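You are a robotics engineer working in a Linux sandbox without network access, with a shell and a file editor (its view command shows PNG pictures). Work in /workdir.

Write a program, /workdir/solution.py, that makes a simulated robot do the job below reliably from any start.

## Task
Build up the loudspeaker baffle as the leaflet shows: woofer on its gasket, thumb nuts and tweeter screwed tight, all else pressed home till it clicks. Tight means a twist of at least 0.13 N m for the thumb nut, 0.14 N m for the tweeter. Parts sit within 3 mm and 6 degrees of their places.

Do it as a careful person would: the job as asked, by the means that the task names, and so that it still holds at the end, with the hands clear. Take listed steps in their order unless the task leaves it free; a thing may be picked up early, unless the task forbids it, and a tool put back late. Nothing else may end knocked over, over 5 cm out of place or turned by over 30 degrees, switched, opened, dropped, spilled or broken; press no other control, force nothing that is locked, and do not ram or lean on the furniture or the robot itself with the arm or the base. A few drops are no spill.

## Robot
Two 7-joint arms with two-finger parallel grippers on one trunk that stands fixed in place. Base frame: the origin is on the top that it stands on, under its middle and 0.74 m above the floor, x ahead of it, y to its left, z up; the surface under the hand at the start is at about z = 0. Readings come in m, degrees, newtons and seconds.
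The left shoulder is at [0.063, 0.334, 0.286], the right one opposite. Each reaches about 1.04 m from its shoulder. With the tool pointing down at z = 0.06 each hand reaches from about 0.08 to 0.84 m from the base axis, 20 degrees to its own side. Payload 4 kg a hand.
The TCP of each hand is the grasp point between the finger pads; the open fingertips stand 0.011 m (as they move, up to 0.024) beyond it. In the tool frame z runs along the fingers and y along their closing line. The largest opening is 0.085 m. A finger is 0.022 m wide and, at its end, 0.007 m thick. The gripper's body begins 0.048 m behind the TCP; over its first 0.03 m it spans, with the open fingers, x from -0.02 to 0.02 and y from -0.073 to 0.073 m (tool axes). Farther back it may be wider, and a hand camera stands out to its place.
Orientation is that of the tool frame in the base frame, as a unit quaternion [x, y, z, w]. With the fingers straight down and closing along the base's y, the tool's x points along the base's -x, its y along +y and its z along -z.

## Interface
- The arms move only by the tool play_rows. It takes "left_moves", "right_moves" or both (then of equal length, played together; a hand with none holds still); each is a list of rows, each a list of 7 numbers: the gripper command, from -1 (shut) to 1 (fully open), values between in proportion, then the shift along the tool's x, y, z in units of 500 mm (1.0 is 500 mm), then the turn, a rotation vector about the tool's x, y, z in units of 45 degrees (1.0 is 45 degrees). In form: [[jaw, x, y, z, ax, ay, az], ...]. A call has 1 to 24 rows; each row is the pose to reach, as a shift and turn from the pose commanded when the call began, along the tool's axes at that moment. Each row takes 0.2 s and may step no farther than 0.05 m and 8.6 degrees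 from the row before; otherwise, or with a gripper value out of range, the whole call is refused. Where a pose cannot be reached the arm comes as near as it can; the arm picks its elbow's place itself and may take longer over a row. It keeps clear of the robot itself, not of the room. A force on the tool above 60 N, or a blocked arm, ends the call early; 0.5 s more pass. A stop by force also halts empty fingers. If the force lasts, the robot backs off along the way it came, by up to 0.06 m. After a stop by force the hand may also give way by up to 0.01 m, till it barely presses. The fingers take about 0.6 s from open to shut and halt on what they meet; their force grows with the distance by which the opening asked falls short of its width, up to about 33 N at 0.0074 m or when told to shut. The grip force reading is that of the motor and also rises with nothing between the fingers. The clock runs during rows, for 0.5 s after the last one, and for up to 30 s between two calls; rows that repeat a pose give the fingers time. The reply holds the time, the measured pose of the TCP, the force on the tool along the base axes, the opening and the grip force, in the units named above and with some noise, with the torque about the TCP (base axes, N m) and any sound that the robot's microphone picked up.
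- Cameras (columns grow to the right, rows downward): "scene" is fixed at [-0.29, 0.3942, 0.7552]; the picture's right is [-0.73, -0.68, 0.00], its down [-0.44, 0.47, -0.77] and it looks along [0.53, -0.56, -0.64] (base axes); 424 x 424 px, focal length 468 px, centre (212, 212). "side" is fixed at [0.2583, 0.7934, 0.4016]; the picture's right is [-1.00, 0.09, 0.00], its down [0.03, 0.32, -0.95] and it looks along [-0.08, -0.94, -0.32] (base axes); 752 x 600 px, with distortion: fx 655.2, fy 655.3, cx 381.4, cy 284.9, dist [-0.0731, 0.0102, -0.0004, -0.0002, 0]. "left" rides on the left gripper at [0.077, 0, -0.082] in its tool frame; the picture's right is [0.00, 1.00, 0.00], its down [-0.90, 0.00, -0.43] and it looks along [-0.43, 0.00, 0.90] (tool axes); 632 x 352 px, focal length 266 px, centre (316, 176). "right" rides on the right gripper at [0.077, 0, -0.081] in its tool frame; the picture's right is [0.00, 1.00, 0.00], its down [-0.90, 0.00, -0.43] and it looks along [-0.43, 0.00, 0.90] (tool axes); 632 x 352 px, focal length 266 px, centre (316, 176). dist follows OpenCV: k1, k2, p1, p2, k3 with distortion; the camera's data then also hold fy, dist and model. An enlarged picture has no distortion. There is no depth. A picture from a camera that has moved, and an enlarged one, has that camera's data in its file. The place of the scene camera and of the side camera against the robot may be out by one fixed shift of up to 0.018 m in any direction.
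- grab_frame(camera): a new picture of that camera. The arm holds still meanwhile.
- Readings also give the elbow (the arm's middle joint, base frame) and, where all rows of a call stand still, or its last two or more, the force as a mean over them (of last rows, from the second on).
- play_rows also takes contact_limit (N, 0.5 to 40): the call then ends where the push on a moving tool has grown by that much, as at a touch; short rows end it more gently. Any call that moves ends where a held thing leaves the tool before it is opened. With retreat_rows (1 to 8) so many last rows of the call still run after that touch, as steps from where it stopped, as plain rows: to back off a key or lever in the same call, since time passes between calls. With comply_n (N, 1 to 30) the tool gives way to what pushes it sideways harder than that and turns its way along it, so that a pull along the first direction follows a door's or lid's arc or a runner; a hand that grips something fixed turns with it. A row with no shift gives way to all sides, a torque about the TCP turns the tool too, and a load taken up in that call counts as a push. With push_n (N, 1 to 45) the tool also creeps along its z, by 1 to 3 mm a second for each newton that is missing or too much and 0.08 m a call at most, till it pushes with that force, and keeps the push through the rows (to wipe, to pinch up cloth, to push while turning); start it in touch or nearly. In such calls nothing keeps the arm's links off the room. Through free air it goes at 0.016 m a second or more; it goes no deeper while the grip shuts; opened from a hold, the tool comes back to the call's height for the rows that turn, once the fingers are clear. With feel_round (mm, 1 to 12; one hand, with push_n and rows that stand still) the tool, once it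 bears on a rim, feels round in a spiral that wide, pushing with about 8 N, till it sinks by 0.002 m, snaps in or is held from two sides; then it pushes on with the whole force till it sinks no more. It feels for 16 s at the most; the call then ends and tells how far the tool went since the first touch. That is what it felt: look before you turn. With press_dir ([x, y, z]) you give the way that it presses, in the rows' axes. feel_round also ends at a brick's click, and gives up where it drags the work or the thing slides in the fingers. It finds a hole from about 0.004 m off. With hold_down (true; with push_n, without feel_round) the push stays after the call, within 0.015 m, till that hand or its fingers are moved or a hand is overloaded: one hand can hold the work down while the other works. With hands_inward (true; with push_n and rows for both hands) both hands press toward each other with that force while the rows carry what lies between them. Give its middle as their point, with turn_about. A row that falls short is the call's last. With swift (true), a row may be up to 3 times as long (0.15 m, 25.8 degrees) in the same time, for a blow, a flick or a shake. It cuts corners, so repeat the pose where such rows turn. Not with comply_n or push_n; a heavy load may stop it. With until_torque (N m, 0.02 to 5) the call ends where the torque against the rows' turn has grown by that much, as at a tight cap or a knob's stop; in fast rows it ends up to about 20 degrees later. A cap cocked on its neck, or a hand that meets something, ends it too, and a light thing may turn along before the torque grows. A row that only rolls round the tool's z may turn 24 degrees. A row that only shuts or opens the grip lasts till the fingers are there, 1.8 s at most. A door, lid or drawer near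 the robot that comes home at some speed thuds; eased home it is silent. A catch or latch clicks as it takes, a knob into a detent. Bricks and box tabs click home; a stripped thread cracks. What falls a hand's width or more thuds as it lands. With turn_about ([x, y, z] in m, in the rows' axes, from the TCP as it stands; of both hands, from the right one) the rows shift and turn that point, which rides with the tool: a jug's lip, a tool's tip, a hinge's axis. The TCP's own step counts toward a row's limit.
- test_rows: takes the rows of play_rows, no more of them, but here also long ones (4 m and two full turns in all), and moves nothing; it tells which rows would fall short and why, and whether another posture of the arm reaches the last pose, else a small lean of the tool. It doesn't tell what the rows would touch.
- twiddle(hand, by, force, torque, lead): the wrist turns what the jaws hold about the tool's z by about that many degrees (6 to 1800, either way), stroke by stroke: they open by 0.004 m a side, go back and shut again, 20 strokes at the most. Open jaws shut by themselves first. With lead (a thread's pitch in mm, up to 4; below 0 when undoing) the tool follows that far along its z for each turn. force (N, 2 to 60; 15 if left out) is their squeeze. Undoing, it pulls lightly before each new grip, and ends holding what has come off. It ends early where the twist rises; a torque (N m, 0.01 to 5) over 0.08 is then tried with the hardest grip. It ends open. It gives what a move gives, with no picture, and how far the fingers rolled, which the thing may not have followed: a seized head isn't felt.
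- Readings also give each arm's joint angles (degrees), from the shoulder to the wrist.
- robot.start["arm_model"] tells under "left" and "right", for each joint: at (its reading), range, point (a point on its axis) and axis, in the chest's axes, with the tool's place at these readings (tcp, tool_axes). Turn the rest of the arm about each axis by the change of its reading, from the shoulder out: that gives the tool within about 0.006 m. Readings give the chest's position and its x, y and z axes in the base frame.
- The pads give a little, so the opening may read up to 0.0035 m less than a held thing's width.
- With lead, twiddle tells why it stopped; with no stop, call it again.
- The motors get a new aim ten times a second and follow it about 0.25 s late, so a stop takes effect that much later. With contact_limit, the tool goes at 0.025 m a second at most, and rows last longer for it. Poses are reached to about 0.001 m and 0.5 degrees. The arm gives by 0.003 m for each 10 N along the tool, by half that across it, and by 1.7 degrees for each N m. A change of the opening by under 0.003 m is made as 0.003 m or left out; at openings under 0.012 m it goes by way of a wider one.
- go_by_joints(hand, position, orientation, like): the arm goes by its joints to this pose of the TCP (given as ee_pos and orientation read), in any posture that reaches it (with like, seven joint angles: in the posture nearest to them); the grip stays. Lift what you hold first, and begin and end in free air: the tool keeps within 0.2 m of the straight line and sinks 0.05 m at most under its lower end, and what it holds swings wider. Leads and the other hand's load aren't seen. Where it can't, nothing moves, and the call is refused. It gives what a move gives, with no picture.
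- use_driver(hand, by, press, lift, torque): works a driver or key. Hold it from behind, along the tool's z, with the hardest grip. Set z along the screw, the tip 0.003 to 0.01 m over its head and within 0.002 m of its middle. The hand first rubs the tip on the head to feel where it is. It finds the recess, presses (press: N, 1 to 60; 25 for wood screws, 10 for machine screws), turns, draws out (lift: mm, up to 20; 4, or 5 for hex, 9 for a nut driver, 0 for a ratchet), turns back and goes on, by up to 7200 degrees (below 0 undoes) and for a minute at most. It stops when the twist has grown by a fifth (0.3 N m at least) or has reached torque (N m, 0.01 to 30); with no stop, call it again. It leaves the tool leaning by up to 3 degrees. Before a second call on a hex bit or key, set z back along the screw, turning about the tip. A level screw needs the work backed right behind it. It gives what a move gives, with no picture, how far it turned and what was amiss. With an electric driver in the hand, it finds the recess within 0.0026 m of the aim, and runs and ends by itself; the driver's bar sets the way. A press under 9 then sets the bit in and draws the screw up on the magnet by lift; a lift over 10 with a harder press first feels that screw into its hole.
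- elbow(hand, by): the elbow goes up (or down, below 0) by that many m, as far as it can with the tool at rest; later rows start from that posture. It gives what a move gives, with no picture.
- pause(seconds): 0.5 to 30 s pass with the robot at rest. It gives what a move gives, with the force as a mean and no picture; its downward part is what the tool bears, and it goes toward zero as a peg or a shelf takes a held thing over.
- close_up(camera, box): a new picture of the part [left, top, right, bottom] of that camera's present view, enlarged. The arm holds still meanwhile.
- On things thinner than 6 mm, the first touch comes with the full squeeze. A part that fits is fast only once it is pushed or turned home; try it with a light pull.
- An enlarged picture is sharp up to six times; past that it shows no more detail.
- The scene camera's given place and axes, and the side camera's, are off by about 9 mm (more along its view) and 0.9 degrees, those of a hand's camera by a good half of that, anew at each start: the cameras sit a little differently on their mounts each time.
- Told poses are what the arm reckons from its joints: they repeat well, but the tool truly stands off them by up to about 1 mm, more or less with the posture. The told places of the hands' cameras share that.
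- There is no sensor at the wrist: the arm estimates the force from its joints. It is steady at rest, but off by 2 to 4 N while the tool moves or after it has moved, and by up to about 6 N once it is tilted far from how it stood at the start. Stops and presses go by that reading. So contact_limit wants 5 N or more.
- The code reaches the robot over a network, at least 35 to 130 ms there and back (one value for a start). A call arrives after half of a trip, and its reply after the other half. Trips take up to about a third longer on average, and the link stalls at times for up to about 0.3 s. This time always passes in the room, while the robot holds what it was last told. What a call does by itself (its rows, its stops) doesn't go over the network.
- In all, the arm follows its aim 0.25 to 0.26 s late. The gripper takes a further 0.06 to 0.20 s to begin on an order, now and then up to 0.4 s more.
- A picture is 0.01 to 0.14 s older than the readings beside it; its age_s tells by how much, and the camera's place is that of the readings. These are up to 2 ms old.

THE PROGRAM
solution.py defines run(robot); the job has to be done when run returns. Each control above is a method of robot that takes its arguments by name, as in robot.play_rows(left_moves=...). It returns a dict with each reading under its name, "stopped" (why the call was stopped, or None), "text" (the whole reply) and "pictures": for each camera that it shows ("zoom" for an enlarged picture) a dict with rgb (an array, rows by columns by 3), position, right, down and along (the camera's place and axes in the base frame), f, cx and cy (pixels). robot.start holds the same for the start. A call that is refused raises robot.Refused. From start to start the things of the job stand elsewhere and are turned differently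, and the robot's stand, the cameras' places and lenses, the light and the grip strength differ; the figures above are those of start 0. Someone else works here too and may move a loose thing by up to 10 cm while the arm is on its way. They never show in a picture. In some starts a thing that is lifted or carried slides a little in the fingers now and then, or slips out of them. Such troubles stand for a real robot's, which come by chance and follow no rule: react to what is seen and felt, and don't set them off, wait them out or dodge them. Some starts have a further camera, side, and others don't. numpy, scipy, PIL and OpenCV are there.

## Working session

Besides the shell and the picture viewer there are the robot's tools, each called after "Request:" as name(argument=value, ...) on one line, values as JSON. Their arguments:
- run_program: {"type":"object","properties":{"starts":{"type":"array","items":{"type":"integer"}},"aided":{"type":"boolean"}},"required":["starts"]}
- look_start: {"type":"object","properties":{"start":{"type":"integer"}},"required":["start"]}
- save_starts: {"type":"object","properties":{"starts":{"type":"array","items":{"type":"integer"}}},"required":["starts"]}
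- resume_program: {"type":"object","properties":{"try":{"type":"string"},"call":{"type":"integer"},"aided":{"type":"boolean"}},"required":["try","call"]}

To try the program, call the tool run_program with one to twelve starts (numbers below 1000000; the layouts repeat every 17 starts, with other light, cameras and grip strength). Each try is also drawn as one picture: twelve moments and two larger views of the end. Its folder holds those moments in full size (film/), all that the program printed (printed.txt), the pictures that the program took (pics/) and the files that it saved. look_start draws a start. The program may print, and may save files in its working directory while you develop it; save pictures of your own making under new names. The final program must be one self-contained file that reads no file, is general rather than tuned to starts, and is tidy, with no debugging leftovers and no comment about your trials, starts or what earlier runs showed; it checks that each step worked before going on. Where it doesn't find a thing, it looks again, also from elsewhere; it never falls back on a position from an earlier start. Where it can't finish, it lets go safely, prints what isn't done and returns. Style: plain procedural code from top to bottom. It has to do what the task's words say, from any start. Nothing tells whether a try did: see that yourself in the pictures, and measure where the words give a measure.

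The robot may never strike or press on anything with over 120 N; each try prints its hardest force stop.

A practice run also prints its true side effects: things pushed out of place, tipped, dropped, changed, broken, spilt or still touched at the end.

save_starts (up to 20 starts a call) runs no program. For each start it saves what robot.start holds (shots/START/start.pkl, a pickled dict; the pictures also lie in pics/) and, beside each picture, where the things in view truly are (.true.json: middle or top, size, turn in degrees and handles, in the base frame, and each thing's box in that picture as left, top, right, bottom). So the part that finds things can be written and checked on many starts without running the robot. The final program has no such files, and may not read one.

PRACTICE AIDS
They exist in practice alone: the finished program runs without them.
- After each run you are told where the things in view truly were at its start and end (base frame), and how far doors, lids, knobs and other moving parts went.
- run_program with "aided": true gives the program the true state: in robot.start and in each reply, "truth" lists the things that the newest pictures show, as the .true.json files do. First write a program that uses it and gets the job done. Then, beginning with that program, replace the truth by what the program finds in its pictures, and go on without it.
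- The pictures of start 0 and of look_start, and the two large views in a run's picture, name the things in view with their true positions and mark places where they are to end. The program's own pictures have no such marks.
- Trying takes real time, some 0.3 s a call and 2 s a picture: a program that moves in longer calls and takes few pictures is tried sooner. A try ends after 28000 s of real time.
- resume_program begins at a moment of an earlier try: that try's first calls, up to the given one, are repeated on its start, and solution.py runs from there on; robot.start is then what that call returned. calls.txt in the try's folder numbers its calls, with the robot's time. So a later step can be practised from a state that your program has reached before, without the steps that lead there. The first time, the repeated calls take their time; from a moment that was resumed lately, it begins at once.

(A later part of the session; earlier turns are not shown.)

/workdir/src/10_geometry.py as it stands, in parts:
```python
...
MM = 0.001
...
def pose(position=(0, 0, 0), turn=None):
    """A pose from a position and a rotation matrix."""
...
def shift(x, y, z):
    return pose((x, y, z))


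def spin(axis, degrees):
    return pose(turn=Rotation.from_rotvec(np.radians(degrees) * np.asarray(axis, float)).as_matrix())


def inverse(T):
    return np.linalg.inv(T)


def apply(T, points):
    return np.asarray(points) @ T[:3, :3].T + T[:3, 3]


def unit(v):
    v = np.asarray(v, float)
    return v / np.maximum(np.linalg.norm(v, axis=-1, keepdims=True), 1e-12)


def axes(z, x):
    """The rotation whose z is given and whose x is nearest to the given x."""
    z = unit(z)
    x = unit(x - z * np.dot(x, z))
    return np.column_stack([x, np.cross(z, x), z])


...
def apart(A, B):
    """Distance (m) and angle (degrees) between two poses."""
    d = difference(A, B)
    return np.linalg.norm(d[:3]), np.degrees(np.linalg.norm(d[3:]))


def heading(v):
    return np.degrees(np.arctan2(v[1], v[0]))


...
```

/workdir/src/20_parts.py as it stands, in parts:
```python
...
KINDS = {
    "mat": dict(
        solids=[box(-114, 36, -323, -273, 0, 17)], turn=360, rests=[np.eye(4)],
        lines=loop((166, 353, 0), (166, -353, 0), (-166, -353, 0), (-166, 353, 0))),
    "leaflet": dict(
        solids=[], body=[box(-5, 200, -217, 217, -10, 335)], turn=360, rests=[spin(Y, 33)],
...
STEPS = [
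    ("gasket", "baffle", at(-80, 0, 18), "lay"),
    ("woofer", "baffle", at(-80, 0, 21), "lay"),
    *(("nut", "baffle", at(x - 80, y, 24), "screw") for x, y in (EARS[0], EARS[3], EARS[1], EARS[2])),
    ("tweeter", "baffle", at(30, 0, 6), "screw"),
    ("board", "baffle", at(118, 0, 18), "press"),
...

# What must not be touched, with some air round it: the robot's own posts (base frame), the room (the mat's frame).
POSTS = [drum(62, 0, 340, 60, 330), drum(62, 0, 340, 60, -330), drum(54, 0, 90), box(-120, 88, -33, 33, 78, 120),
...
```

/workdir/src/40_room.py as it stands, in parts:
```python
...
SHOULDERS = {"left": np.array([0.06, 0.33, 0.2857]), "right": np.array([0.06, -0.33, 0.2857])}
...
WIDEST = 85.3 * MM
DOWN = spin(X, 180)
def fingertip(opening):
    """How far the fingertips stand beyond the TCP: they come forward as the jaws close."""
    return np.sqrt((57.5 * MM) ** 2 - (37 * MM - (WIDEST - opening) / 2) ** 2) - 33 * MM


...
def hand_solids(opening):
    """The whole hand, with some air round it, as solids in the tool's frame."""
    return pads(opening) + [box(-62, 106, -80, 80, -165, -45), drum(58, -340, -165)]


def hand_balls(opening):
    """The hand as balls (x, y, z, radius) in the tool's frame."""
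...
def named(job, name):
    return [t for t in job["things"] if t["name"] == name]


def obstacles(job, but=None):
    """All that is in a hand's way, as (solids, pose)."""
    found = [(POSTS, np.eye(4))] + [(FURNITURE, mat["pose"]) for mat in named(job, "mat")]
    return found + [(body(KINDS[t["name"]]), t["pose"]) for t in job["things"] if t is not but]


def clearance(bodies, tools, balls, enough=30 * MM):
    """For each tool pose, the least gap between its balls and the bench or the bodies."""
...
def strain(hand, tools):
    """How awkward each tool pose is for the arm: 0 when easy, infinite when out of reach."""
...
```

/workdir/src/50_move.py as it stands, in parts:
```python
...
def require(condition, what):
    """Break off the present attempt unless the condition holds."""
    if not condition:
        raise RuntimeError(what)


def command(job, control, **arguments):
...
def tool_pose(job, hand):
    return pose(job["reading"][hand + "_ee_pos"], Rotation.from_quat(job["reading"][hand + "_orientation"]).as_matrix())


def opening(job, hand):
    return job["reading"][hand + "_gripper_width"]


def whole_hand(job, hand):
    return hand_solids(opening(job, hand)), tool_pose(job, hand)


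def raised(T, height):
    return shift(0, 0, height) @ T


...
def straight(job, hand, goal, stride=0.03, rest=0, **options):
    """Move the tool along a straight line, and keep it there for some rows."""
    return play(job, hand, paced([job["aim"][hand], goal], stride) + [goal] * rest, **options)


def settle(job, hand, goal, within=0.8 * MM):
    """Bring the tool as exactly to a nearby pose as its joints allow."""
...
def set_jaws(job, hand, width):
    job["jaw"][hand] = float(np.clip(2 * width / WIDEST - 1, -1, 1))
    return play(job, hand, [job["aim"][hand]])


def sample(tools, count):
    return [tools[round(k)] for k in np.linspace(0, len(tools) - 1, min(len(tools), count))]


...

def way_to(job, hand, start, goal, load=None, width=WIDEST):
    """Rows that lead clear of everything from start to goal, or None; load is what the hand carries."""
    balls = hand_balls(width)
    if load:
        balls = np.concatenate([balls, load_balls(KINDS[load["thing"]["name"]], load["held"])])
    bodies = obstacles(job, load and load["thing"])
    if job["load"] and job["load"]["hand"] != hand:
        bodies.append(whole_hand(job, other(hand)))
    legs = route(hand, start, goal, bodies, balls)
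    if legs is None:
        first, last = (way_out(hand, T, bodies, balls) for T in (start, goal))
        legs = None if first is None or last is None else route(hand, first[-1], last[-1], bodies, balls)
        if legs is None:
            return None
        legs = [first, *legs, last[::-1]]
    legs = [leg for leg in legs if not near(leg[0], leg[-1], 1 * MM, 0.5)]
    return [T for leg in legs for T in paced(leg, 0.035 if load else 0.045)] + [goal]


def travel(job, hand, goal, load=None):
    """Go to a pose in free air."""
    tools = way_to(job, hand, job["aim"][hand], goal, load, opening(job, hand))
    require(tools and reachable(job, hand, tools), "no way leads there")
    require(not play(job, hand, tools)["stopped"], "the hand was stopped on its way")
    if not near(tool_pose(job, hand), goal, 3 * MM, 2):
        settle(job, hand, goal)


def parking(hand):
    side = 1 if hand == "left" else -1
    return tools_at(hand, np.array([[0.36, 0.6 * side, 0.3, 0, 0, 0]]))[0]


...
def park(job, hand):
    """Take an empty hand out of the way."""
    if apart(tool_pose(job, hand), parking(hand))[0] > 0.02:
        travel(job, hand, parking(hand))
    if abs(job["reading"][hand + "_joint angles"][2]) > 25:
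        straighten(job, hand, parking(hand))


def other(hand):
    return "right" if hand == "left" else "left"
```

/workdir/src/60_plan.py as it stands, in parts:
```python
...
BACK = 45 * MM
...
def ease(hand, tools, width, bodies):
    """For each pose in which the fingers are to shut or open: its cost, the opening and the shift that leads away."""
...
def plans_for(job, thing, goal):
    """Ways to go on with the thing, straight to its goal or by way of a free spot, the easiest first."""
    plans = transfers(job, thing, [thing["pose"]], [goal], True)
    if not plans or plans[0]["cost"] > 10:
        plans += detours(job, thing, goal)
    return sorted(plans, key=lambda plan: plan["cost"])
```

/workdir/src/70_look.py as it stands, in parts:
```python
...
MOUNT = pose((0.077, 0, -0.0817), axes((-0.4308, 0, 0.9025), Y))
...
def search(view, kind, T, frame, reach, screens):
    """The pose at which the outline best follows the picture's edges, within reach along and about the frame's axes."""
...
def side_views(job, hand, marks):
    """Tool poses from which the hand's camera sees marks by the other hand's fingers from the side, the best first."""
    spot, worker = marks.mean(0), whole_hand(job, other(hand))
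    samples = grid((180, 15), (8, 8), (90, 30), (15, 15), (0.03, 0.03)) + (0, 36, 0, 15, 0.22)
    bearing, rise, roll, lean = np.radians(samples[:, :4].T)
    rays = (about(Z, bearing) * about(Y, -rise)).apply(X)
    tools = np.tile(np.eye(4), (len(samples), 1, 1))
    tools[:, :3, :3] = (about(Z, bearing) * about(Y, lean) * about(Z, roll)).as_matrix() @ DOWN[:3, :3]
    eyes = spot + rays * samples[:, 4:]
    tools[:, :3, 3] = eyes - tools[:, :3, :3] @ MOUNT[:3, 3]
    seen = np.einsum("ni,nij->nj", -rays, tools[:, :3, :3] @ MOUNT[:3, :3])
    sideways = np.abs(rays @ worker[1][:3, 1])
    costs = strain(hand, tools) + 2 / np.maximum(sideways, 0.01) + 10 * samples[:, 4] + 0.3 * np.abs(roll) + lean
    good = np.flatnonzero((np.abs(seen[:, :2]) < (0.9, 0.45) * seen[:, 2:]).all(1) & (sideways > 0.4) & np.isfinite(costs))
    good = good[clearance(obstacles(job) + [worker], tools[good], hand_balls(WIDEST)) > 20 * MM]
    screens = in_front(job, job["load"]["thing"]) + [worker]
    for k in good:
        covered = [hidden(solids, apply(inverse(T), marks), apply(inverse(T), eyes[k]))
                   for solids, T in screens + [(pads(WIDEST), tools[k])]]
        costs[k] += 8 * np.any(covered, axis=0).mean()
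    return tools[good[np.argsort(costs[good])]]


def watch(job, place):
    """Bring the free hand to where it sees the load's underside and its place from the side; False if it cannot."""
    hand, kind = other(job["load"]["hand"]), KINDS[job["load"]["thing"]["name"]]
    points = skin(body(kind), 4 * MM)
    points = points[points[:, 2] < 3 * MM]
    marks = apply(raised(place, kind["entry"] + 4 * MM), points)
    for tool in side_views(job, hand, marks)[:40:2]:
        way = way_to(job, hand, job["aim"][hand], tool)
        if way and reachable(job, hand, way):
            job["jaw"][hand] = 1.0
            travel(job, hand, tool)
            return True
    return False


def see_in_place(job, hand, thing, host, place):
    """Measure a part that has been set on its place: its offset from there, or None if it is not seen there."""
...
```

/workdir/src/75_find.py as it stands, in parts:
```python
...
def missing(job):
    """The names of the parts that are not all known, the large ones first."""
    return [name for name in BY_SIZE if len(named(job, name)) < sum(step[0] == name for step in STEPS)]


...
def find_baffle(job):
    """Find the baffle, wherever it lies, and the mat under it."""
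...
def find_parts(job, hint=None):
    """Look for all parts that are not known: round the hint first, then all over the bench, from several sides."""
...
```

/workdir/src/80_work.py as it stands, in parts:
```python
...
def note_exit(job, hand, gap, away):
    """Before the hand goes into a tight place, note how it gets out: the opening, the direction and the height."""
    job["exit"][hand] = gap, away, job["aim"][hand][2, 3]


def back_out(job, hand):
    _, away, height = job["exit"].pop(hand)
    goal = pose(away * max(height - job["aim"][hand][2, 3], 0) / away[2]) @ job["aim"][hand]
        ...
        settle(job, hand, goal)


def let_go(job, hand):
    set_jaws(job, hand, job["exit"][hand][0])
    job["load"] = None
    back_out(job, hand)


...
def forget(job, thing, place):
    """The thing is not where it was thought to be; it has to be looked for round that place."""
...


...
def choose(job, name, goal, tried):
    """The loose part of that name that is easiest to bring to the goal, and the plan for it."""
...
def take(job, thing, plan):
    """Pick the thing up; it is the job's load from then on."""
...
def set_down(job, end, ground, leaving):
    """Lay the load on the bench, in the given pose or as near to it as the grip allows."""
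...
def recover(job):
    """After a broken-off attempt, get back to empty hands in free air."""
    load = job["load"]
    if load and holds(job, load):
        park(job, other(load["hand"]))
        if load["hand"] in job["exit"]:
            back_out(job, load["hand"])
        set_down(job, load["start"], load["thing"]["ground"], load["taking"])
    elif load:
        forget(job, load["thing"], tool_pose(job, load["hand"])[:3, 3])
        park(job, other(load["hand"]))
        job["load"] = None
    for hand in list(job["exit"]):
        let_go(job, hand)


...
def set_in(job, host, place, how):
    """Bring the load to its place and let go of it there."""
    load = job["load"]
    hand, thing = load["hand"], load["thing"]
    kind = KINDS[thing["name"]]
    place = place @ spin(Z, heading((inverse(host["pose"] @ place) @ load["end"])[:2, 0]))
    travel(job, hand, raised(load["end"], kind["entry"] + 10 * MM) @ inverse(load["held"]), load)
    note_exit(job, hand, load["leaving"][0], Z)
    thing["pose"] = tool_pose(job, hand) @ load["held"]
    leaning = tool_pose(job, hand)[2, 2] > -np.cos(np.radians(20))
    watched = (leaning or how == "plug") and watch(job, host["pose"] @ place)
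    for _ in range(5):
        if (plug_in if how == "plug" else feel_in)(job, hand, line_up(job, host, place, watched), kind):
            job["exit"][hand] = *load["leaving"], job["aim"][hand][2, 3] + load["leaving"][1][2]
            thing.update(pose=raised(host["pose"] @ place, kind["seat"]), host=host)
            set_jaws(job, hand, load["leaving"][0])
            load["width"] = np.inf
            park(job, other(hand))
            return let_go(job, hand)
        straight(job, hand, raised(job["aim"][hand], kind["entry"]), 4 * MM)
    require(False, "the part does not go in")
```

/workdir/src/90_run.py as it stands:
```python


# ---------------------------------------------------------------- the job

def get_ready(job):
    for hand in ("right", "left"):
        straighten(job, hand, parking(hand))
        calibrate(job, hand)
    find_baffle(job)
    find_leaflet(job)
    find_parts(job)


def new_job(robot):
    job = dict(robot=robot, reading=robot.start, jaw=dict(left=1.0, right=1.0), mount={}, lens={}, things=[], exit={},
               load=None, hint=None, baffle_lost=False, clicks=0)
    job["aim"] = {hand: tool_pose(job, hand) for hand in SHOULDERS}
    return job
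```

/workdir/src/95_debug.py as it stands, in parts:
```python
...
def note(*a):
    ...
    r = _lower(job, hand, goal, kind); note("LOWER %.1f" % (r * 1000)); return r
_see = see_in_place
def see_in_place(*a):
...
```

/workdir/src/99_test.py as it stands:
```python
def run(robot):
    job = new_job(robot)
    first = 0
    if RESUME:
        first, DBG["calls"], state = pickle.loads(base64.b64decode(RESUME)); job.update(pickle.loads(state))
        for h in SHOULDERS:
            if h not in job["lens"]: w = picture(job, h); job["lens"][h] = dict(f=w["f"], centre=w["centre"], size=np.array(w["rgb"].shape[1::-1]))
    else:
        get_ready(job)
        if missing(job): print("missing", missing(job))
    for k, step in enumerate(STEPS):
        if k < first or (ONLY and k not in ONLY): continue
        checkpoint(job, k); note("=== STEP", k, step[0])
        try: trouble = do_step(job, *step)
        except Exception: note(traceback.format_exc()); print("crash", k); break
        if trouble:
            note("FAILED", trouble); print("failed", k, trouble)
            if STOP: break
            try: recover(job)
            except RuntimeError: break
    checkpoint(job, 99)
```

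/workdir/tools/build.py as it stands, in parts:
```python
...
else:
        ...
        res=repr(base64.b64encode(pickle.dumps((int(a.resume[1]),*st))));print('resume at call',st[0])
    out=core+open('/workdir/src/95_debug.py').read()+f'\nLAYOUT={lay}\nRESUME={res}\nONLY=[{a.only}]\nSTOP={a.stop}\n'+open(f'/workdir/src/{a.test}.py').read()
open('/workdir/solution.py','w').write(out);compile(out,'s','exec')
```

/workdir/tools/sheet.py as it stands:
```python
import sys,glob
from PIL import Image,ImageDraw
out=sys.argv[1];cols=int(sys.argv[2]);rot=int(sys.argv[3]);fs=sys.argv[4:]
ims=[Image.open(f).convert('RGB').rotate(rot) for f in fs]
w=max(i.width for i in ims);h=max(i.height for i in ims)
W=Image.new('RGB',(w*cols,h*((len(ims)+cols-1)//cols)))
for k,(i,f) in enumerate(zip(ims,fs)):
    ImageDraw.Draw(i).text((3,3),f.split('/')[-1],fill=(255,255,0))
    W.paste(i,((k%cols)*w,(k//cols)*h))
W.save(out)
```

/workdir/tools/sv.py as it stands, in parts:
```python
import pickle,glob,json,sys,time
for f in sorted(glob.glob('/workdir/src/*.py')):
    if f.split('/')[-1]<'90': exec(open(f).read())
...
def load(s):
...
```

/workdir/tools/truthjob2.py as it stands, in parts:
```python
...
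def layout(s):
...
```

```bash
cd /workdir; python - <<'EOF'
def sub(f, a, b, n=1):
    p='/workdir/src/'+f; s=open(p).read()
    assert s.count(a)>=1, (f,a)
    open(p,'w').write(s.replace(a,b,n))
sub('80_work.py','''            set_jaws(job, hand, load["leaving"][0])
            load["width"] = np.inf
            park(job, other(hand))
''','')
sub('80_work.py','''        park(job, other(load["hand"]))
        job["load"] = None
''','''        job["load"] = None
''')
sub('50_move.py','''def way_to(job, hand, start, goal, load=None, width=WIDEST):
    """Rows that lead clear of everything from start to goal, or None; load is what the hand carries."""''','''def way_to(job, hand, start, goal, load=None, width=WIDEST, beside=None):
    """Rows that lead clear of everything from start to goal, or None.

    load is what the hand carries; beside is the other hand, unless that is taken to be parked.
    """''')
sub('50_move.py','''    bodies = obstacles(job, load and load["thing"])
    if job["load"] and job["load"]["hand"] != hand:
        bodies.append(whole_hand(job, other(hand)))
''','''    bodies = obstacles(job, load and load["thing"]) + [beside or (hand_solids(WIDEST), parking(other(hand)))]
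''')
sub('50_move.py','load, opening(job, hand))','load, opening(job, hand), whole_hand(job, other(hand)))')
sub('70_look.py','way = way_to(job, hand, job["aim"][hand], tool)','way = way_to(job, hand, job["aim"][hand], tool, beside=whole_hand(job, other(hand)))')
sub('70_look.py','''    good = good[clearance(obstacles(job) + [worker], tools[good], hand_balls(WIDEST)) > 20 * MM]
''','''    bodies = obstacles(job) + [worker, (worker[0], raised(worker[1], 35 * MM))]
    good = good[clearance(bodies, tools[good], hand_balls(WIDEST)) > 15 * MM]
''')
EOF
cat >> src/80_work.py <<'EOF'


# ---------------------------------------------------------------- making a part fast

def stand_over(job, thing, tool, width):
    """Bring a hand upright over the thing, in any turn of the given tool pose; the hand."""
    tools = np.array([tool @ spin(Z, angle) for angle in range(0, 360, 15)])
    options = []
    for hand in SHOULDERS:
        costs, gaps, _ = ease(hand, tools, width, obstacles(job, thing))
        options += [(cost + np.dot(apart(job["aim"][hand], T), (3, 0.003)), hand, gap, raised(T, BACK))
                    for cost, gap, T in zip(costs, gaps, tools) if np.isfinite(cost)]
    for _, hand, gap, above in sorted(options, key=lambda option: option[0])[:30]:
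        way = way_to(job, hand, job["aim"][hand], above)
        if way:
            park(job, other(hand))
            if reachable(job, hand, sample(way, 20) + [raised(above, -BACK)]):
                job["jaw"][hand] = 1.0
                travel(job, hand, above)
                note_exit(job, hand, gap, Z)
                return hand
    require(False, "no way to get over the " + thing["name"])


def check_in_place(job, hand, thing, host, place):
    """How high the thing is seen to stand over its place; one that is not there counts as loose again."""
    offset = see_in_place(job, hand, thing, host, place)
    if offset is None or np.linalg.norm(offset[:2]) > 2.5 * MM:
        forget(job, thing, thing["pose"][:3, 3])
        require(False, "the part is not on its place")
    return offset[2]


def over_middle(job, hand, T, height):
    """The tool's pose, turned as it is now, upright and at a height over the origin of T."""
    return pose(apply(T, height * Z), axes(-Z, job["aim"][hand][:3, 0]))


def touch_top(job, hand, thing, home):
    """Lay the fingertips on the part's top; how far over its home it stands."""
    kind = KINDS[thing["name"]]
    span = kind.get("span", 0)
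    touch = over_middle(job, hand, home, kind["top"] + fingertip(span))
    straight(job, hand, raised(touch, 0.8 * BACK))
    set_jaws(job, hand, span)
    straight(job, hand, raised(touch, 12 * MM), contact_limit=7)
    for _ in range(2):
        straight(job, hand, raised(touch, -3 * MM), 1 * MM, contact_limit=5)
        left = tool_pose(job, hand)[2, 3] - touch[2, 3]
        if left < kind["seat"] / 2 + 1 * MM:
            break
    return left


def press_home(job, thing, host, place):
    """Press on the part's top with the fingertips till it clicks."""
    kind = KINDS[thing["name"]]
    span = kind.get("span", 0)
    hand = stand_over(job, thing, thing["pose"] @ shift(0, 0, kind["top"] + fingertip(span)) @ DOWN, span)
    check_in_place(job, hand, thing, host, place)
    require(touch_top(job, hand, thing, host["pose"] @ place) < 5 * MM, "the part stands too high to be pressed")
    for force in (20, 30, 40):
        if not job["clicked"]:
            straight(job, hand, raised(job["aim"][hand], -(force / 3 + 3) * MM), 1 * MM, contact_limit=force)
    back_out(job, hand)
    require(job["clicked"], "the part does not click home")


def twiddle(job, hand, by, pitch):
    """Turn a part along its thread; the degrees that it took till the twist rose, or infinity."""
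    text = command(job, "twiddle", hand=hand, by=by, force=15, torque=TWIST, lead=pitch if by > 0 else -pitch)["text"]
    job["aim"][hand] = tool_pose(job, hand)
    rolled = re.search(r"rolled: -?([\d.]+)", text)
    return float(rolled[1]) if rolled and "twist" in text else np.inf


def screw_tight(job, thing, host, place):
    """Turn the part down its thread till it is tight, and feel that it is down."""
    kind = KINDS[thing["name"]]
    width = kind["holds"][0]["width"]
    height = kind["floor"] + 2 * MM + fingertip(width)
    hand = stand_over(job, thing, thing["pose"] @ shift(0, 0, height) @ DOWN, width)
    check_in_place(job, hand, thing, host, place)
    goal, way_back = over_middle(job, hand, thing["pose"], height), job["exit"][hand]
    set_jaws(job, hand, way_back[0])
    settle(job, hand, raised(goal, 0.8 * BACK))
    require(not straight(job, hand, goal, contact_limit=7)["stopped"], "the fingers met something")
    if thing.pop("jammed", False):
        twiddle(job, hand, -150, kind["pitch"])
        set_jaws(job, hand, way_back[0])
    for _ in range(8):
        rolled = twiddle(job, hand, 1800, kind["pitch"])
        if np.isfinite(rolled):
            straight(job, hand, pose(job["aim"][hand][:3, 3], goal[:3, :3]))
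        if rolled < 20:
            break
    straight(job, hand, raised(job["aim"][hand], 0.8 * BACK))
    left = touch_top(job, hand, thing, host["pose"] @ place)
    back_out(job, hand)
    thing["jammed"] = left > 2.2 * MM
    require(rolled < 20 and not thing["jammed"], "the part is not tight on its seat")


def attempt_step(job, name, host, place, how, tried):
    """Do what is still to be done of a step."""
    if job["baffle_lost"]:
        find_baffle(job)
        job["baffle_lost"] = False
    there = [t for t in named(job, name) if t["host"] and apart(t["pose"], host["pose"] @ place)[0] < 0.015]
    if missing(job) and (job["hint"] is not None or not (there or [t for t in named(job, name) if not t["host"]])):
        hint, job["hint"] = job["hint"], None
        find_parts(job, hint)
    for _ in range(0 if there else 4):
        thing, plan = choose(job, name, host["pose"] @ place, tried)
        tried.append(plan["start"] @ plan["grip"])
        take(job, thing, plan)
        if plan["final"]:
            job["clicked"] = False
            set_in(job, host, place, how)
            there = [thing]
            break
        set_down(job, plan["end"], 0, plan["leaving"])
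    require(there, "the part cannot be taken the right way")
    thing = there[0]
    if how == "screw":
        screw_tight(job, thing, host, place)
    elif how != "lay" and not job["clicked"]:
        press_home(job, thing, host, place)
    else:
        hand = min(SHOULDERS, key=lambda h: apart(job["aim"][h], thing["pose"])[0])
        if clearance(obstacles(job), job["aim"][hand][None], hand_balls(WIDEST))[0] > 0:
            set_jaws(job, hand, WIDEST)
        require(check_in_place(job, hand, thing, host, place) < 2.5 * MM or job["clicked"], "the part is not down on its seat")
    thing["pose"] = raised(thing["pose"], (host["pose"] @ place)[2, 3] - thing["pose"][2, 3])


def do_step(job, name, host, place, how):
    """Try a step till it is done; None then, else what stood in the way."""
    tried, trouble = [], None
    job["clicked"] = False
    for _ in range(8):
        try:
            recover(job)
            return attempt_step(job, name, named(job, host)[0], place, how, tried)
        except (RuntimeError, job["robot"].Refused) as error:
            trouble = str(error)
    return trouble
EOF
python - <<'EOF'
def sub(f, a, b, n=1):
    p='/workdir/src/'+f; s=open(p).read()
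    assert s.count(a)>=1, (f,a)
    open(p,'w').write(s.replace(a,b,n))
sub('20_parts.py','# What must not be touched','TWIST = 0.2  # N m, well over what counts as tight\n\n# What must not be touched')
sub('90_run.py','clicks=0','clicked=False')
sub('99_test.py','except RuntimeError: break','except (RuntimeError, robot.Refused): break')
sub('95_debug.py','_see = see_in_place','''_push = push_down
def push_down(job, hand, goal, force, **o):
    r = _push(job, hand, goal, force, **o); d = (tool_pose(job, hand)[:3, 3] - goal[:3, 3]) / MM; note("PUSH %d: %.1f (%.1f %.1f)" % (force, r * 1000, d[0], d[1])); return r
_touch = touch_top
def touch_top(*a):
    r = _touch(*a); note("TOP %.1f" % (r * 1000)); return r
_watch = watch
def watch(job, place):
    r = _watch(job, place); h = other(job["load"]["hand"]); e = (tool_pose(job, h) @ MOUNT)[:3, 3] - place[:3, 3]
    note("WATCH", r, round(heading(e)), round(np.degrees(np.arcsin(unit(e)[2]))), round(np.linalg.norm(e) * 1000)); return r
_see = see_in_place''')
EOF
cat > tools/plantest.py <<'EOF'
exec(open('/workdir/tools/truthjob2.py').read())
def tilt(T): return int(round(np.degrees(np.arccos(np.clip(-T[2,2],-1,1)))))*(1 if T[2,0]>0 else -1)
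def rd(job,hand,T,w):
    job['reading'].update({hand+'_ee_pos':T[:3,3],hand+'_orientation':Rotation.from_matrix(T[:3,:3]).as_quat(),hand+'_gripper_width':w});job['aim'][hand]=T
reachable=lambda *a:True
def travel(job,hand,T,load=None): rd(job,hand,T,WIDEST)
for s in map(int,sys.argv[1:]):
    job=layout(s);job.update(reading={},aim={},jaw={});out=[];t0=time.time()
    for name,host,place,how in STEPS:
        c=[t for t in job['things'] if t['name']==name and not t['host']]
        if not c: out.append(name+':-');continue
        th=c[0];goal=[t for t in job['things'] if t['name']==host][0]['pose']@place;d=name[:4]+':';show=False
        for k in range(3):
            P=plans_for(job,th,goal);p=None
            for n,q in enumerate(P[:25]):
                a=pose(q['taking'][1])@q['start']@q['grip'];b=raised(q['end'],KINDS[name]['entry']+.01)@q['grip']
                if way_to(job,q['hand'],parking(q['hand']),a) and way_to(job,q['hand'],a,b,dict(thing=th,held=inverse(q['grip'])),q['width']): p=q;break
            if not p: d+='NONE%d(%.2f,%.2f)'%(len(P),*th['pose'][:2,3]);show=True;break
            d+='%s%d/%d(%.0f)%s'%(p['hand'][0].upper(),tilt(p['start']@p['grip']),tilt(p['end']@p['grip']),p['cost'],'#%d'%n if n else '')
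            show|=bool(n) or p['cost']>8 or not p['final'] or name[-2:]=='or'
            th['pose']=p['end'];th['ground']=0
            if p['final']:
                if abs(tilt(b))>20:
                    h=other(p['hand']);rd(job,p['hand'],b,p['width']);rd(job,h,parking(h),WIDEST);th['pose']=b@inverse(p['grip']);job['load']=dict(p,thing=th)
                    t1=time.time();w=watch(job,p['end']);e=(job['aim'][h]@MOUNT)[:3,3]-p['end'][:3,3];show=True
                    d+='[%d,%d,%d %.1fs]'%(heading(e),np.degrees(np.arcsin(unit(e)[2])),np.linalg.norm(e)*1000,time.time()-t1) if w else '[NOWATCH]'
                break
            d+='>'
        th['pose']=goal;th['host']=1
        if show: out.append(d)
    print(s,'%.0fs'%(time.time()-t0),' '.join(out),flush=True)
EOF
export OMP_NUM_THREADS=1; (python tools/plantest.py 0 1 2 3 4 5 6 7 8 > /tmp/a.txt 2>&1 &  python tools/plantest.py 9 10 11 12 13 14 15 16 > /tmp/b.txt 2>&1; wait); cat /tmp/a.txt /tmp/b.txt
```

```text
0 16s nut:L45/45(6)[-44,31,197 0.4s] treb:L-30/60(5)[74,30,194 0.9s] bass:L-30/60(5)[75,30,194 0.9s] resi:L-45/45(6)[74,30,194 0.6s] tube:R12/12(6)>L-33/60(3)[59,32,198 0.4s] tube:R48/-45(4)[44,31,257 0.9s]
1 23s treb:L-35/55(5)[75,30,194 0.8s] bass:R0/0(9)>L-35/55(5)[75,30,194 0.8s] resi:L0/0(12)>L-35/55(5)[74,30,194 0.8s] tube:R-15/-3(11)>L-33/60(3)[105,32,198 0.5s]
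2 13s treb:R60/-30(9)[105,30,194 0.3s] bass:R60/-30(9)[105,30,194 0.3s] resi:R0/0(11)>R55/-35(8)[104,30,194 0.4s] smal:L30/30(2)[-119,31,259 0.2s] tube:R-33/60(4)[-165,31,227 0.3s] tube:R12/12(7)#1>L-33/60(3)[59,39,199 0.6s]
3 15s nut:L30/30(4)[165,31,257 0.2s] treb:L-30/60(6)[74,30,194 0.9s] bass:L-35/55(5)[74,30,194 0.8s] resi:L30/30(11)>L-45/45(5)[75,30,194 0.5s] tube:L33/-60(6)[-29,39,199 0.7s] tube:L-33/60(3)[105,32,198 0.5s]
4 32s nut:L45/45(3)[135,31,257 0.3s] treb:R-15/-15(13)>R60/-30(8)[104,30,194 0.3s] bass:R-15/-15(12)>R60/-30(7)[105,30,194 0.3s] resi:R0/0(33)>R0/0(33)>R0/0(33)> larg:R-30/-30(4)[89,32,229 0.3s] tube:R23/18(10)#7>L-33/60(3)[165,46,231 0.3s] tube:R-33/60(11)>L15/15(-0)
5 18s treb:R55/-35(8)[105,30,194 0.4s] bass:R15/15(12)>R60/-30(7)[105,30,194 0.3s] resi:R0/0(14)>R60/-30(8)[104,30,194 0.4s] larg:R-30/-30(5)[89,32,229 0.2s] smal:L30/30(2)#1[-119,31,259 0.2s] tube:R-33/60(4)[135,39,199 0.3s] tube:R-27/-27(13)>L-33/60(3)[44,39,199 0.6s]
6 17s treb:L-35/55(5)[75,30,194 0.8s] bass:R0/0(9)>L-35/55(5)[75,30,194 0.9s] resi:R0/0(15)>L-30/60(5)[74,30,194 0.9s] larg:L30/30(2)[-59,31,259 0.2s] tube:R33/-60(6)[15,32,198 0.8s]
7 21s treb:L30/30(18)>R55/-35(9)[105,30,194 0.5s] bass:R15/15(8)>L-45/45(4)[75,30,194 0.6s] resi:L0/0(8)>L-45/45(5)[74,30,194 0.6s] larg:L30/30(2)[-59,31,259 0.2s] smal:L45/45(3)[-44,32,199 0.5s] tube:R33/-60(6)[45,31,227 0.8s] tube:R-33/60(4)[-165,32,198 0.8s]
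8 16s nut:L45/45(3)[14,31,257 0.3s] treb:R60/-30(9)[105,30,194 0.4s] bass:L0/0(10)>L60/-30(7)[60,30,194 0.7s] resi:R0/0(10)>R60/-30(7)[104,30,194 0.4s] tube:R-48/45(4)[-135,31,257 0.2s] tube:R48/-45(5)[105,32,198 0.6s]
9 24s treb:R-45/-45(18)>L-35/55(6)[75,30,194 0.9s] bass:L-35/55(6)[75,30,194 0.9s] resi:R-15/-15(10)>L-45/45(5)[74,30,194 0.5s] tube:R-27/-27(7)>R-33/60(3)[-180,39,199 0.6s] tube:L3/3(6)>L-33/60(3)[15,39,199 0.4s]
10 16s treb:R0/0(9)#1>L-35/55(6)[75,30,194 0.9s] bass:R60/-30(9)[-120,30,194 0.5s] resi:R0/0(9)>L-30/60(6)[74,30,194 1.0s] tube:R-33/60(5)[-180,39,199 0.5s] tube:L33/-60(6)[74,32,198 0.8s]
11 15s treb:R-15/-15(9)>L-30/60(6)[75,30,194 0.9s] bass:R-30/-30(10)>L-35/55(4)[75,30,194 0.8s] resi:L-30/60(5)[74,30,194 0.8s] smal:L45/45(4)[15,32,199 0.5s] tube:R-33/60(3)[45,31,257 0.2s]
12 22s treb:R0/0(9)>L-30/60(5)[75,30,194 1.0s] bass:R60/-30(7)[-120,30,194 0.5s] resi:R-15/-15(10)>L-45/45(5)[74,30,194 0.5s] tube:R3/3(6)>R-33/60(3)[60,31,257 0.2s] tube:R27/27(8)>L-33/60(3)[75,31,227 0.7s]
13 21s nut:R30/30(2)[-165,31,257 0.2s] treb:R-15/-15(14)>L-35/55(5)[75,30,194 0.8s] bass:L15/15(9)>L-35/55(5)[75,30,194 0.8s] resi:L-30/60(6)[74,30,194 0.9s] tube:R-33/60(9)>R0/0(-0) tube:R12/12(7)>R-33/60(4)[-165,32,198 0.7s]
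14 23s treb:R0/0(12)>L-30/60(5)[75,30,194 1.0s] bass:L-45/45(4)[75,30,194 0.6s] resi:R0/0(8)>L-30/60(5)[74,30,194 0.9s] larg:R-45/-45(8)[-150,32,199 0.5s] tube:R3/3(6)>L-33/60(3)[-90,32,198 0.4s] tube:R-33/60(4)[15,32,198 0.6s]
15 13s nut:R45/45(6)[-180,31,197 0.6s] treb:R60/-30(10)[105,30,194 0.5s] bass:L-30/60(7)[75,30,194 1.0s] resi:R-30/-30(10)>L-40/50(5)[74,30,194 0.7s] larg:R-45/-45(8)[-150,32,199 0.5s] tube:R-33/60(6)[-180,39,199 0.5s] tube:R-33/60(4)[-165,32,198 0.7s]
16 21s treb:L30/30(10)>L-35/55(5)[75,30,194 0.9s] bass:R-45/45(7)[-105,30,194 0.6s] resi:L15/15(9)>L-35/55(5)[74,30,194 0.9s] tube:R-33/60(5)[180,39,199 0.5s] tube:R-27/-27(8)#1>L-33/60(3)[89,31,227 1.1s]
```

```bash
cd /workdir; python - <<'EOF'
def sub(f, a, b, n=1):
    p='/workdir/src/'+f; s=open(p).read()
    assert s.count(a)>=1, (f,a)
    open(p,'w').write(s.replace(a,b,n))
sub('70_look.py','''    costs = strain(hand, tools) + 2 / np.maximum(sideways, 0.01) + 10 * samples[:, 4] + 0.3 * np.abs(roll) + lean
''','''    costs = strain(hand, tools) + 8 * np.abs(sideways - 0.7) + 10 * samples[:, 4] + 0.3 * np.abs(roll) + lean
    costs -= 3 * rays[:, 1] * SHOULDERS[hand][1]
''')
EOF
export OMP_NUM_THREADS=1; (python tools/plantest.py 0 2 > /tmp/a.txt 2>&1 &  python tools/plantest.py 10 16 > /tmp/b.txt 2>&1; wait); cat /tmp/a.txt /tmp/b.txt; python tools/build.py --only 8,9,10 --resume 011_start0 8
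```

```text
0 16s nut:L45/45(6)[-59,31,197 0.4s] treb:L-30/60(5)[-60,38,195 1.1s] bass:L-30/60(5)[-60,38,225 0.9s] resi:L-45/45(6)[-59,38,195 0.4s] tube:R12/12(6)>L-33/60(3)[-59,38,259 0.3s] tube:R48/-45(4)[14,32,198 0.6s]
2 15s treb:R60/-30(9)[120,38,195 0.4s] bass:R60/-30(9)[120,38,195 0.3s] resi:R0/0(11)>R55/-35(8)[119,38,195 0.4s] smal:L30/30(2)[-74,32,229 0.2s] tube:R-33/60(4)[-165,38,259 0.2s] tube:R12/12(7)#1>L-33/60(3)[-89,38,259 0.7s]
10 17s treb:R0/0(9)#1>L-35/55(6)[-60,38,195 0.9s] bass:R60/-30(9)[120,38,195 0.5s] resi:R0/0(9)>L-30/60(6)[-59,38,225 1.0s] tube:R-33/60(5)[30,39,199 0.6s] tube:L33/-60(6)[-45,39,229 0.8s]
16 21s treb:L30/30(10)>L-35/55(5)[-60,37,255 0.9s] bass:R-45/45(7)[119,38,195 0.5s] resi:L15/15(9)>L-35/55(5)[-59,37,255 0.8s] tube:R-33/60(5)[30,39,199 0.5s] tube:R-27/-27(8)#1>L-33/60(3)[-45,38,259 0.6s]
resume at call 81
```

Request:
resume_program(try="011_start0", call=81)

```text
start 0: the program ran to its end; ended at 338 s after 169 calls; force stops 0; side effects: none; picture: runs/015_start0/film.png
truly, at the start (base frame, m): loudspeaker baffle middle [0.389, -0.099, 0.018], turned -92.0 degrees; woofer gasket middle [0.276, 0.164, 0.01], turned 106.0 degrees; woofer middle [0.464, 0.182, 0.026], turned -84.0 degrees; thumb nut middle [0.098, 0.074, 0.007], turned -100.0 degrees; thumb nut middle [0.235, 0.023, 0.007], turned -71.0 degrees; thumb nut middle [0.076, 0.018, 0.007], turned 120.0 degrees; thumb nut middle [0.248, -0.22, 0.007], turned -125.0 degrees; tweeter middle [0.352, -0.319, 0.018], turned 106.0 degrees; port tube middle [0.627, -0.408, 0.017], turned -38.0 degrees; port tube middle [0.467, -0.329, 0.017], turned -117.0 degrees; crossover board middle [0.125, -0.101, 0.013], turned 178.0 degrees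; large coil middle [0.183, -0.363, 0.01], turned -122.0 degrees; small coil middle [0.155, -0.238, 0.01], turned 109.0 degrees; bass capacitor middle [0.243, -0.167, 0.007], turned 90.0 degrees; treble capacitor middle [0.238, -0.113, 0.005], turned 32.0 degrees; ceramic resistor middle [0.259, -0.323, 0.005], turned -180.0 degrees
truly, at the end (base frame, m): loudspeaker baffle middle [0.39, -0.101, 0.018], turned -92.0 degrees; woofer gasket middle [0.276, 0.164, 0.01], turned 106.0 degrees; woofer middle [0.464, 0.182, 0.026], turned -84.0 degrees; thumb nut middle [0.098, 0.074, 0.007], turned -100.0 degrees; thumb nut middle [0.235, 0.023, 0.007], turned -71.0 degrees; thumb nut middle [0.076, 0.018, 0.007], turned 120.0 degrees; thumb nut middle [0.248, -0.22, 0.007], turned -125.0 degrees; tweeter middle [0.352, -0.319, 0.018], turned 106.0 degrees; port tube middle [0.627, -0.408, 0.017], turned -38.0 degrees; port tube middle [0.467, -0.329, 0.017], turned -117.0 degrees; crossover board middle [0.385, -0.219, 0.031], turned -92.0 degrees; large coil middle [0.183, -0.363, 0.01], turned -122.0 degrees; small coil middle [0.155, -0.238, 0.01], turned 109.0 degrees; bass capacitor middle [0.368, -0.219, 0.039], turned 88.0 degrees; treble capacitor middle [0.387, -0.219, 0.036], turned 88.0 degrees; ceramic resistor middle [0.407, -0.22, 0.035], turned 88.0 degrees
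```

```bash
cd /workdir; python tools/lg.py 015_start0 all 0.7; grep "fit" runs/015_start0/log.txt | cut -c1-110 | head -40; ls runs/015_start0 | tr '\n' ' '
```

```text
STEP 8 treble capacitor: PLAN treble capacitor l final 5.4 -30 60 [234.0, -104.0, 5.0]; fit treble 0.04; WATCH True -60 38 225; fit board 0.53; 102l cl5 CONTACT; LOWER 7.1; 103l P9 ; PUSH 9: 4.7 (-0.2 -0.3); 104l P14 heard: snap; PUSH 14: 0.1 (0.1 -0.3); SEAT [0.2, -0.2, -0.4]; 
STEP 9 bass capacitor: PLAN bass capacitor l final 4.5 -35 55 [234.0, -163.0, 7.0]; fit bass c 0.18; WATCH True -60 38 196; 132l cl5 CONTACT; LOWER 7.8; 133l P9 ; PUSH 9: 5.2 (-0.1 -0.4); 134l P14 heard: snap; PUSH 14: 0.6 (0.2 -0.5); SEAT [0.1, -0.1, -0.7]; 
STEP 10 resistor: PLAN resistor l final 6.2 -45 45 [257.0, -324.0, 4.0]; fit resist 0.12; WATCH True -60 30 225; fit board 0.36; fit board 0.38; 168l cl5 CONTACT; LOWER 7.2; 169l P9 ; PUSH 9: 6.9 (-0.3 -0.7); 170l P14 ; PUSH 14: 6.7 (0.2 -0.7); fit board 0.38; fit board 0.37; 181l cl5 CONTACT; LOWER 7.8; 182l P9 ; PUSH 9: 7.6 (-0.4 -0.7); 183l P14 ; PUSH 14: 7.4 (-0.2 -0.8); fit board 0.36; fit board 0.37; 195l cl5 CONTACT; LOWER 7.0; 196l P9 ; PUSH 9: 5.0 (0.2 -0.3); 197l P14 ; PUSH 14: 1.9 (-0.0 -0.4); 198l P20 ; PUSH 20: 1.8 (-0.1 -0.4); 199l P27 ; PUSH 27: 1.7 (-0.1 -0.4); fit board 0.22; fit board 0.36; fit board 0.05; fit board 0.59; fit resist 0.47; fit resist 0.68; TROUBLE the part has shifted too far in the fingers; fit resist 0.35; 213l cl6 ; 214l cl5 CONTACT; PLAN resistor l final 7.7 55 -35 [259.0, -327.0, 4.0]; WATCH True -59 30 226; fit board 0.10; fit board 0.19; fit resist 0.17; fit board 0.23; fit board 0.66; fit resist 0.22; 242l cl5 CONTACT; LOWER 8.1; 243l P9 ; PUSH 9: 5.7 (-0.2 -0.3); 244l P14 heard: snap; PUSH 14: 2.1 (0.5 -0.6); SEAT [0.1, -0.0, 1.6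];
   fit treble capacitor 0.04 moved [-0.0, 0.2, 0.0] [0.0, 0.0, -0.0] at [233.9, -103.6, 5.0]
   fit treble capacitor 0.77 moved [-0.3, 0.4, -0.1] [0.0, 0.0, 0.5] at [234.5, -108.5, 4.9]
   fit board 0.98 moved [-0.1, -0.2, 0.1] [0.0, 0.0, -0.0] at [384.9, -216.7, 18.2]
   fit board 0.53 moved [0.4, 1.5, 0.4] [0.0, 0.0, -0.0] at [385.3, -215.2, 18.5]
   fit board 0.79 moved [0.5, -0.3, 0.6] [0.0, 0.0, -0.7] at [386.8, -214.7, 18.8]
   fit treble capacitor 0.99 moved [-0.2, 0.0, -0.2] [-0.0, -0.4, -0.0] at [386.5, -216.9, 43.2]
   fit baffle 1.00 moved [0.2, -0.0, 0.1] [0.0, 0.0, 0.0] at [389.3, -98.8, 0.2]
   fit board 0.99 moved [0.4, -0.1, 0.3] [0.0, 0.0, 0.0] at [385.5, -216.9, 18.3]
   fit treble capacitor 0.81 moved [-0.2, -0.2, -0.4] [0.1, -0.1, 0.0] at [387.1, -217.1, 29.9]
   fit bass capacitor 0.18 moved [0.5, -0.2, -0.0] [0.0, 0.0, 0.2] at [234.6, -163.6, 6.5]
   fit bass capacitor 0.96 moved [-0.9, -0.2, -0.2] [0.0, 0.0, 0.4] at [235.0, -167.3, 6.3]
   fit board 1.00 moved [-0.1, 0.3, 0.0] [0.0, 0.0, 0.0] at [385.4, -216.5, 18.3]
   fit board 0.82 moved [0.6, 1.0, 0.4] [0.0, 0.0, -0.0] at [386.0, -215.6, 18.7]
   fit bass capacitor 0.90 moved [1.0, -0.0, 0.5] [-0.0, -0.4, 0.0] at [368.9, -216.3, 43.5]
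   fit baffle 0.99 moved [-0.8, -0.3, 0.0] [0.0, 0.0, -0.1] at [388.9, -98.9, 0.3]
   fit board 0.97 moved [0.2, -0.1, 0.2] [0.0, 0.0, -0.0] at [384.8, -216.9, 18.2]
   fit bass capacitor 0.99 moved [-0.1, -0.1, -0.7] [0.1, -0.1, 0.0] at [367.4, -216.3, 29.5]
   fit resistor 0.12 moved [-0.2, -0.2, 0.0] [0.0, 0.0, 0.1] at [257.1, -324.2, 4.5]
   fit resistor 0.86 moved [0.1, 0.3, -0.2] [0.0, 0.0, 0.4] at [258.9, -326.6, 4.3]
   fit board 0.98 moved [-0.1, 0.1, 0.1] [0.0, 0.0, 0.0] at [384.7, -216.8, 18.3]
   fit board 0.36 moved [-0.4, 0.7, 0.3] [0.0, 0.0, -0.0] at [384.3, -216.1, 18.6]
   fit board 0.77 moved [0.5, -0.6, 0.2] [0.0, 0.0, 0.0] at [386.7, -214.7, 18.5]
   fit resistor 0.81 moved [0.2, 0.0, -0.5] [-0.0, -1.6, -0.0] at [405.2, -217.2, 42.8]
   fit board 0.97 moved [-0.1, -0.1, 0.2] [0.0, 0.0, 0.0] at [384.6, -216.8, 18.5]
   fit board 0.38 moved [-0.2, 0.5, 0.2] [0.0, 0.0, -0.0] at [384.4, -216.3, 18.7]
   fit board 0.72 moved [0.1, -0.3, 0.2] [0.0, 0.0, 1.0] at [387.0, -215.2, 18.7]
   fit resistor 0.80 moved [0.2, 0.0, 0.2] [0.0, -0.3, -0.0] at [405.4, -217.8, 43.4]
   fit board 0.99 moved [0.1, 0.3, -0.1] [0.0, 0.0, 0.0] at [384.7, -216.5, 18.4]
   fit board 0.38 moved [-0.2, 0.4, 0.1] [0.0, 0.0, -0.0] at [384.5, -216.1, 18.6]
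   fit board 0.70 moved [0.3, -0.3, 0.1] [0.0, 0.0, 0.0] at [386.5, -214.9, 18.6]
   fit resistor 0.83 moved [0.4, -0.0, -0.2] [0.0, -2.3, 0.0] at [405.1, -217.8, 43.2]
   fit board 1.00 moved [-0.0, -0.5, -0.2] [0.0, 0.0, 0.0] at [384.7, -217.0, 18.3]
   fit board 0.37 moved [-0.2, 0.9, 0.3] [0.0, 0.0, -0.0] at [384.4, -216.1, 18.6]
   fit board 0.73 moved [0.8, -0.2, -0.0] [0.0, 0.0, -0.1] at [386.9, -214.5, 18.2]
   fit resistor 0.78 moved [-0.1, -0.0, -0.6] [-0.0, -0.5, 0.0] at [405.4, -217.5, 43.1]
   fit resistor 0.79 moved [-0.1, 0.0, 0.3] [0.0, -0.7, -0.0] at [405.4, -217.5, 43.1]
   fit board 1.00 moved [0.4, 0.1, 0.2] [0.0, 0.0, 0.0] at [385.0, -216.9, 18.5]
   fit board 0.36 moved [-0.3, 0.6, 0.2] [0.0, 0.0, -0.0] at [384.8, -216.4, 18.7]
   fit board 0.75 moved [-0.0, -0.1, 0.2] [0.0, 0.0, -0.0] at [387.3, -215.1, 18.7]
   fit resistor 0.80 moved [-0.1, 0.0, -0.0] [0.0, -1.6, 0.0] at [404.9, -217.9, 43.3]
calls.txt film film.png log.txt pics printed.txt solution.py state.pkl v0087.jpg v0099.jpg v0100.jpg v0109.jpg v0110.jpg v0116.jpg v0129.jpg v0130.jpg v0139.jpg v0140.jpg v0146.jpg v0159.jpg v0160.jpg v0162.jpg v0163.jpg v0174.jpg v0175.jpg v0178.jpg v0179.jpg v0189.jpg v0190.jpg v0192.jpg v0193.jpg v0203.jpg v0204.jpg v0211.jpg v0221.jpg v0234.jpg v0235.jpg v0237.jpg v0238.jpg v0249.jpg v0250.jpg 
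```

```bash
cd /workdir; python tools/sheet.py pics/s1.jpg 2 0 runs/015_start0/v0100.jpg runs/015_start0/v0163.jpg runs/015_start0/v0193.jpg runs/015_start0/v0204.jpg runs/015_start0/v0238.jpg runs/015_start0/v0250.jpg; grep -A6 -i "resistor" shots/0/pics/000_scene.true.json | head -30; python -c "
import json
for t in json.load(open('shots/0/pics/000_scene.true.json'))['things']:
    if 'capac' in t['name'] or 'resis' in t['name']: print(t)"
```

```text
{"time_s": 0.0, "things": [{"name": "loudspeaker baffle", "centre": [0.389, -0.099, 0.018], "size": [0.32, 0.18, 0.035], "yaw": -92.0, "tilt": 0, "foot_top_z": [0.0, 0.035], "box": [58, 184, 212, 291]}, {"name": "woofer gasket", "centre": [0.276, 0.164, 0.01], "size": [0.126, 0.126, 0.003], "yaw": 106.0, "tilt": 0, "foot_top_z": [0.008, 0.011], "box": [39, 299, 105, 354]}, {"name": "woofer", "centre": [0.464, 0.182, 0.026], "size": [0.12, 0.12, 0.052], "yaw": -84.0, "tilt": 0, "foot_top_z": [0.0, 0.052], "box": [0, 257, 51, 312]}, {"name": "thumb nut", "centre": [0.098, 0.074, 0.007], "size": [0.017, 0.017, 0.014], "yaw": -100.0, "tilt": 0, "foot_top_z": [0.0, 0.014], "box": [165, 344, 174, 356]}, {"name": "thumb nut", "centre": [0.235, 0.023, 0.007], "size": [0.017, 0.017, 0.014], "yaw": -71.0, "tilt": 0, "foot_top_z": [0.0, 0.014], "box": [137, 290, 146, 301]}, {"name": "thumb nut", "centre": [0.076, 0.018, 0.007], "size": [0.017, 0.017, 0.014], "yaw": 120.0, "tilt": 0, "foot_top_z": [0.0, 0.014], "box": [195, 333, 204, 344]}, {"name": "thumb nut", "centre": [0.248, -0.22, 0.007], "size": [0.017, 0.017, 0.014], "yaw": -125.0, "tilt": 0, "foot_top_z": [0.0, 0.014], "box": [213, 229, 220, 238]}, {"name": "tweeter", "centre": [0.352, -0.319, 0.018], "size": [0.052, 0.052, 0.036], "yaw": 106.0, "tilt": 0, "foot_top_z": [0.0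, 0.036], "box": [203, 184, 223, 203]}, {"name": "port tube", "centre": [0.627, -0.408, 0.017], "size": [0.036, 0.036, 0.08], "yaw": -38.0, "tilt": 93, "foot_top_z": [-0.003, 0.037], "box": [159, 132, 172, 153]}, {"name": "port tube", "centre": [0.467, -0.329, 0.017], "size": [0.036, 0.036, 0.08], "yaw": -117.0, "tilt": 93, "foot_top_z": [-0.003, 0.037], "box": [168, 167, 200, 183]}, {"name": "crossover board", "centre": [0.125, -0.101, 0.013], "size": [0.056, 0.16, 0.026], "yaw": 178.0, "tilt": 0, "foot_top_z": [0.0, 0.026], "box": [185, 261, 252, 321]}, {"name": "large coil", "centre": [0.183, -0.363, 0.01], "size": [0.038, 0.038, 0.02], "yaw": -122.0, "tilt": 0, "foot_top_z": [0.0, 0.02], "box": [267, 208, 279, 224]}, {"name": "small coil", "centre": [0.155, -0.238, 0.01], "size": [0.029, 0.029, 0.02], "yaw": 109.0, "tilt": 0, "foot_top_z": [0.0, 0.02], "box": [245, 240, 259, 255]}, {"name": "bass capacitor", "centre": [0.243, -0.167, 0.007], "size": [0.032, 0.013, 0.033], "yaw": 90.0, "tilt": 90, "foot_top_z": [0.0, 0.013], "box": [193, 238, 210, 253]}, {"name": "treble capacitor", "centre": [0.238, -0.113, 0.005], "size": [0.027, 0.01, 0.028], "yaw": 32.0, "tilt": 90, "foot_top_z": [0.0, 0.01], "box": [181, 254, 195, 265]}, {"name": "ceramic resistor", "centre": [0.259, -0.323, 0.005], "size": [0.04, 0.009, 0.024], "yaw": -180.0, "tilt": 90, "foot_top_z": [0.0, 0.009], "box": [232, 207, 248, 219]}]}
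{'name': 'bass capacitor', 'centre': [0.243, -0.167, 0.007], 'size': [0.032, 0.013, 0.033], 'yaw': 90.0, 'tilt': 90, 'foot_top_z': [0.0, 0.013], 'box': [193, 238, 210, 253]}
{'name': 'treble capacitor', 'centre': [0.238, -0.113, 0.005], 'size': [0.027, 0.01, 0.028], 'yaw': 32.0, 'tilt': 90, 'foot_top_z': [0.0, 0.01], 'box': [181, 254, 195, 265]}
{'name': 'ceramic resistor', 'centre': [0.259, -0.323, 0.005], 'size': [0.04, 0.009, 0.024], 'yaw': -180.0, 'tilt': 90, 'foot_top_z': [0.0, 0.009], 'box': [232, 207, 248, 219]}
```

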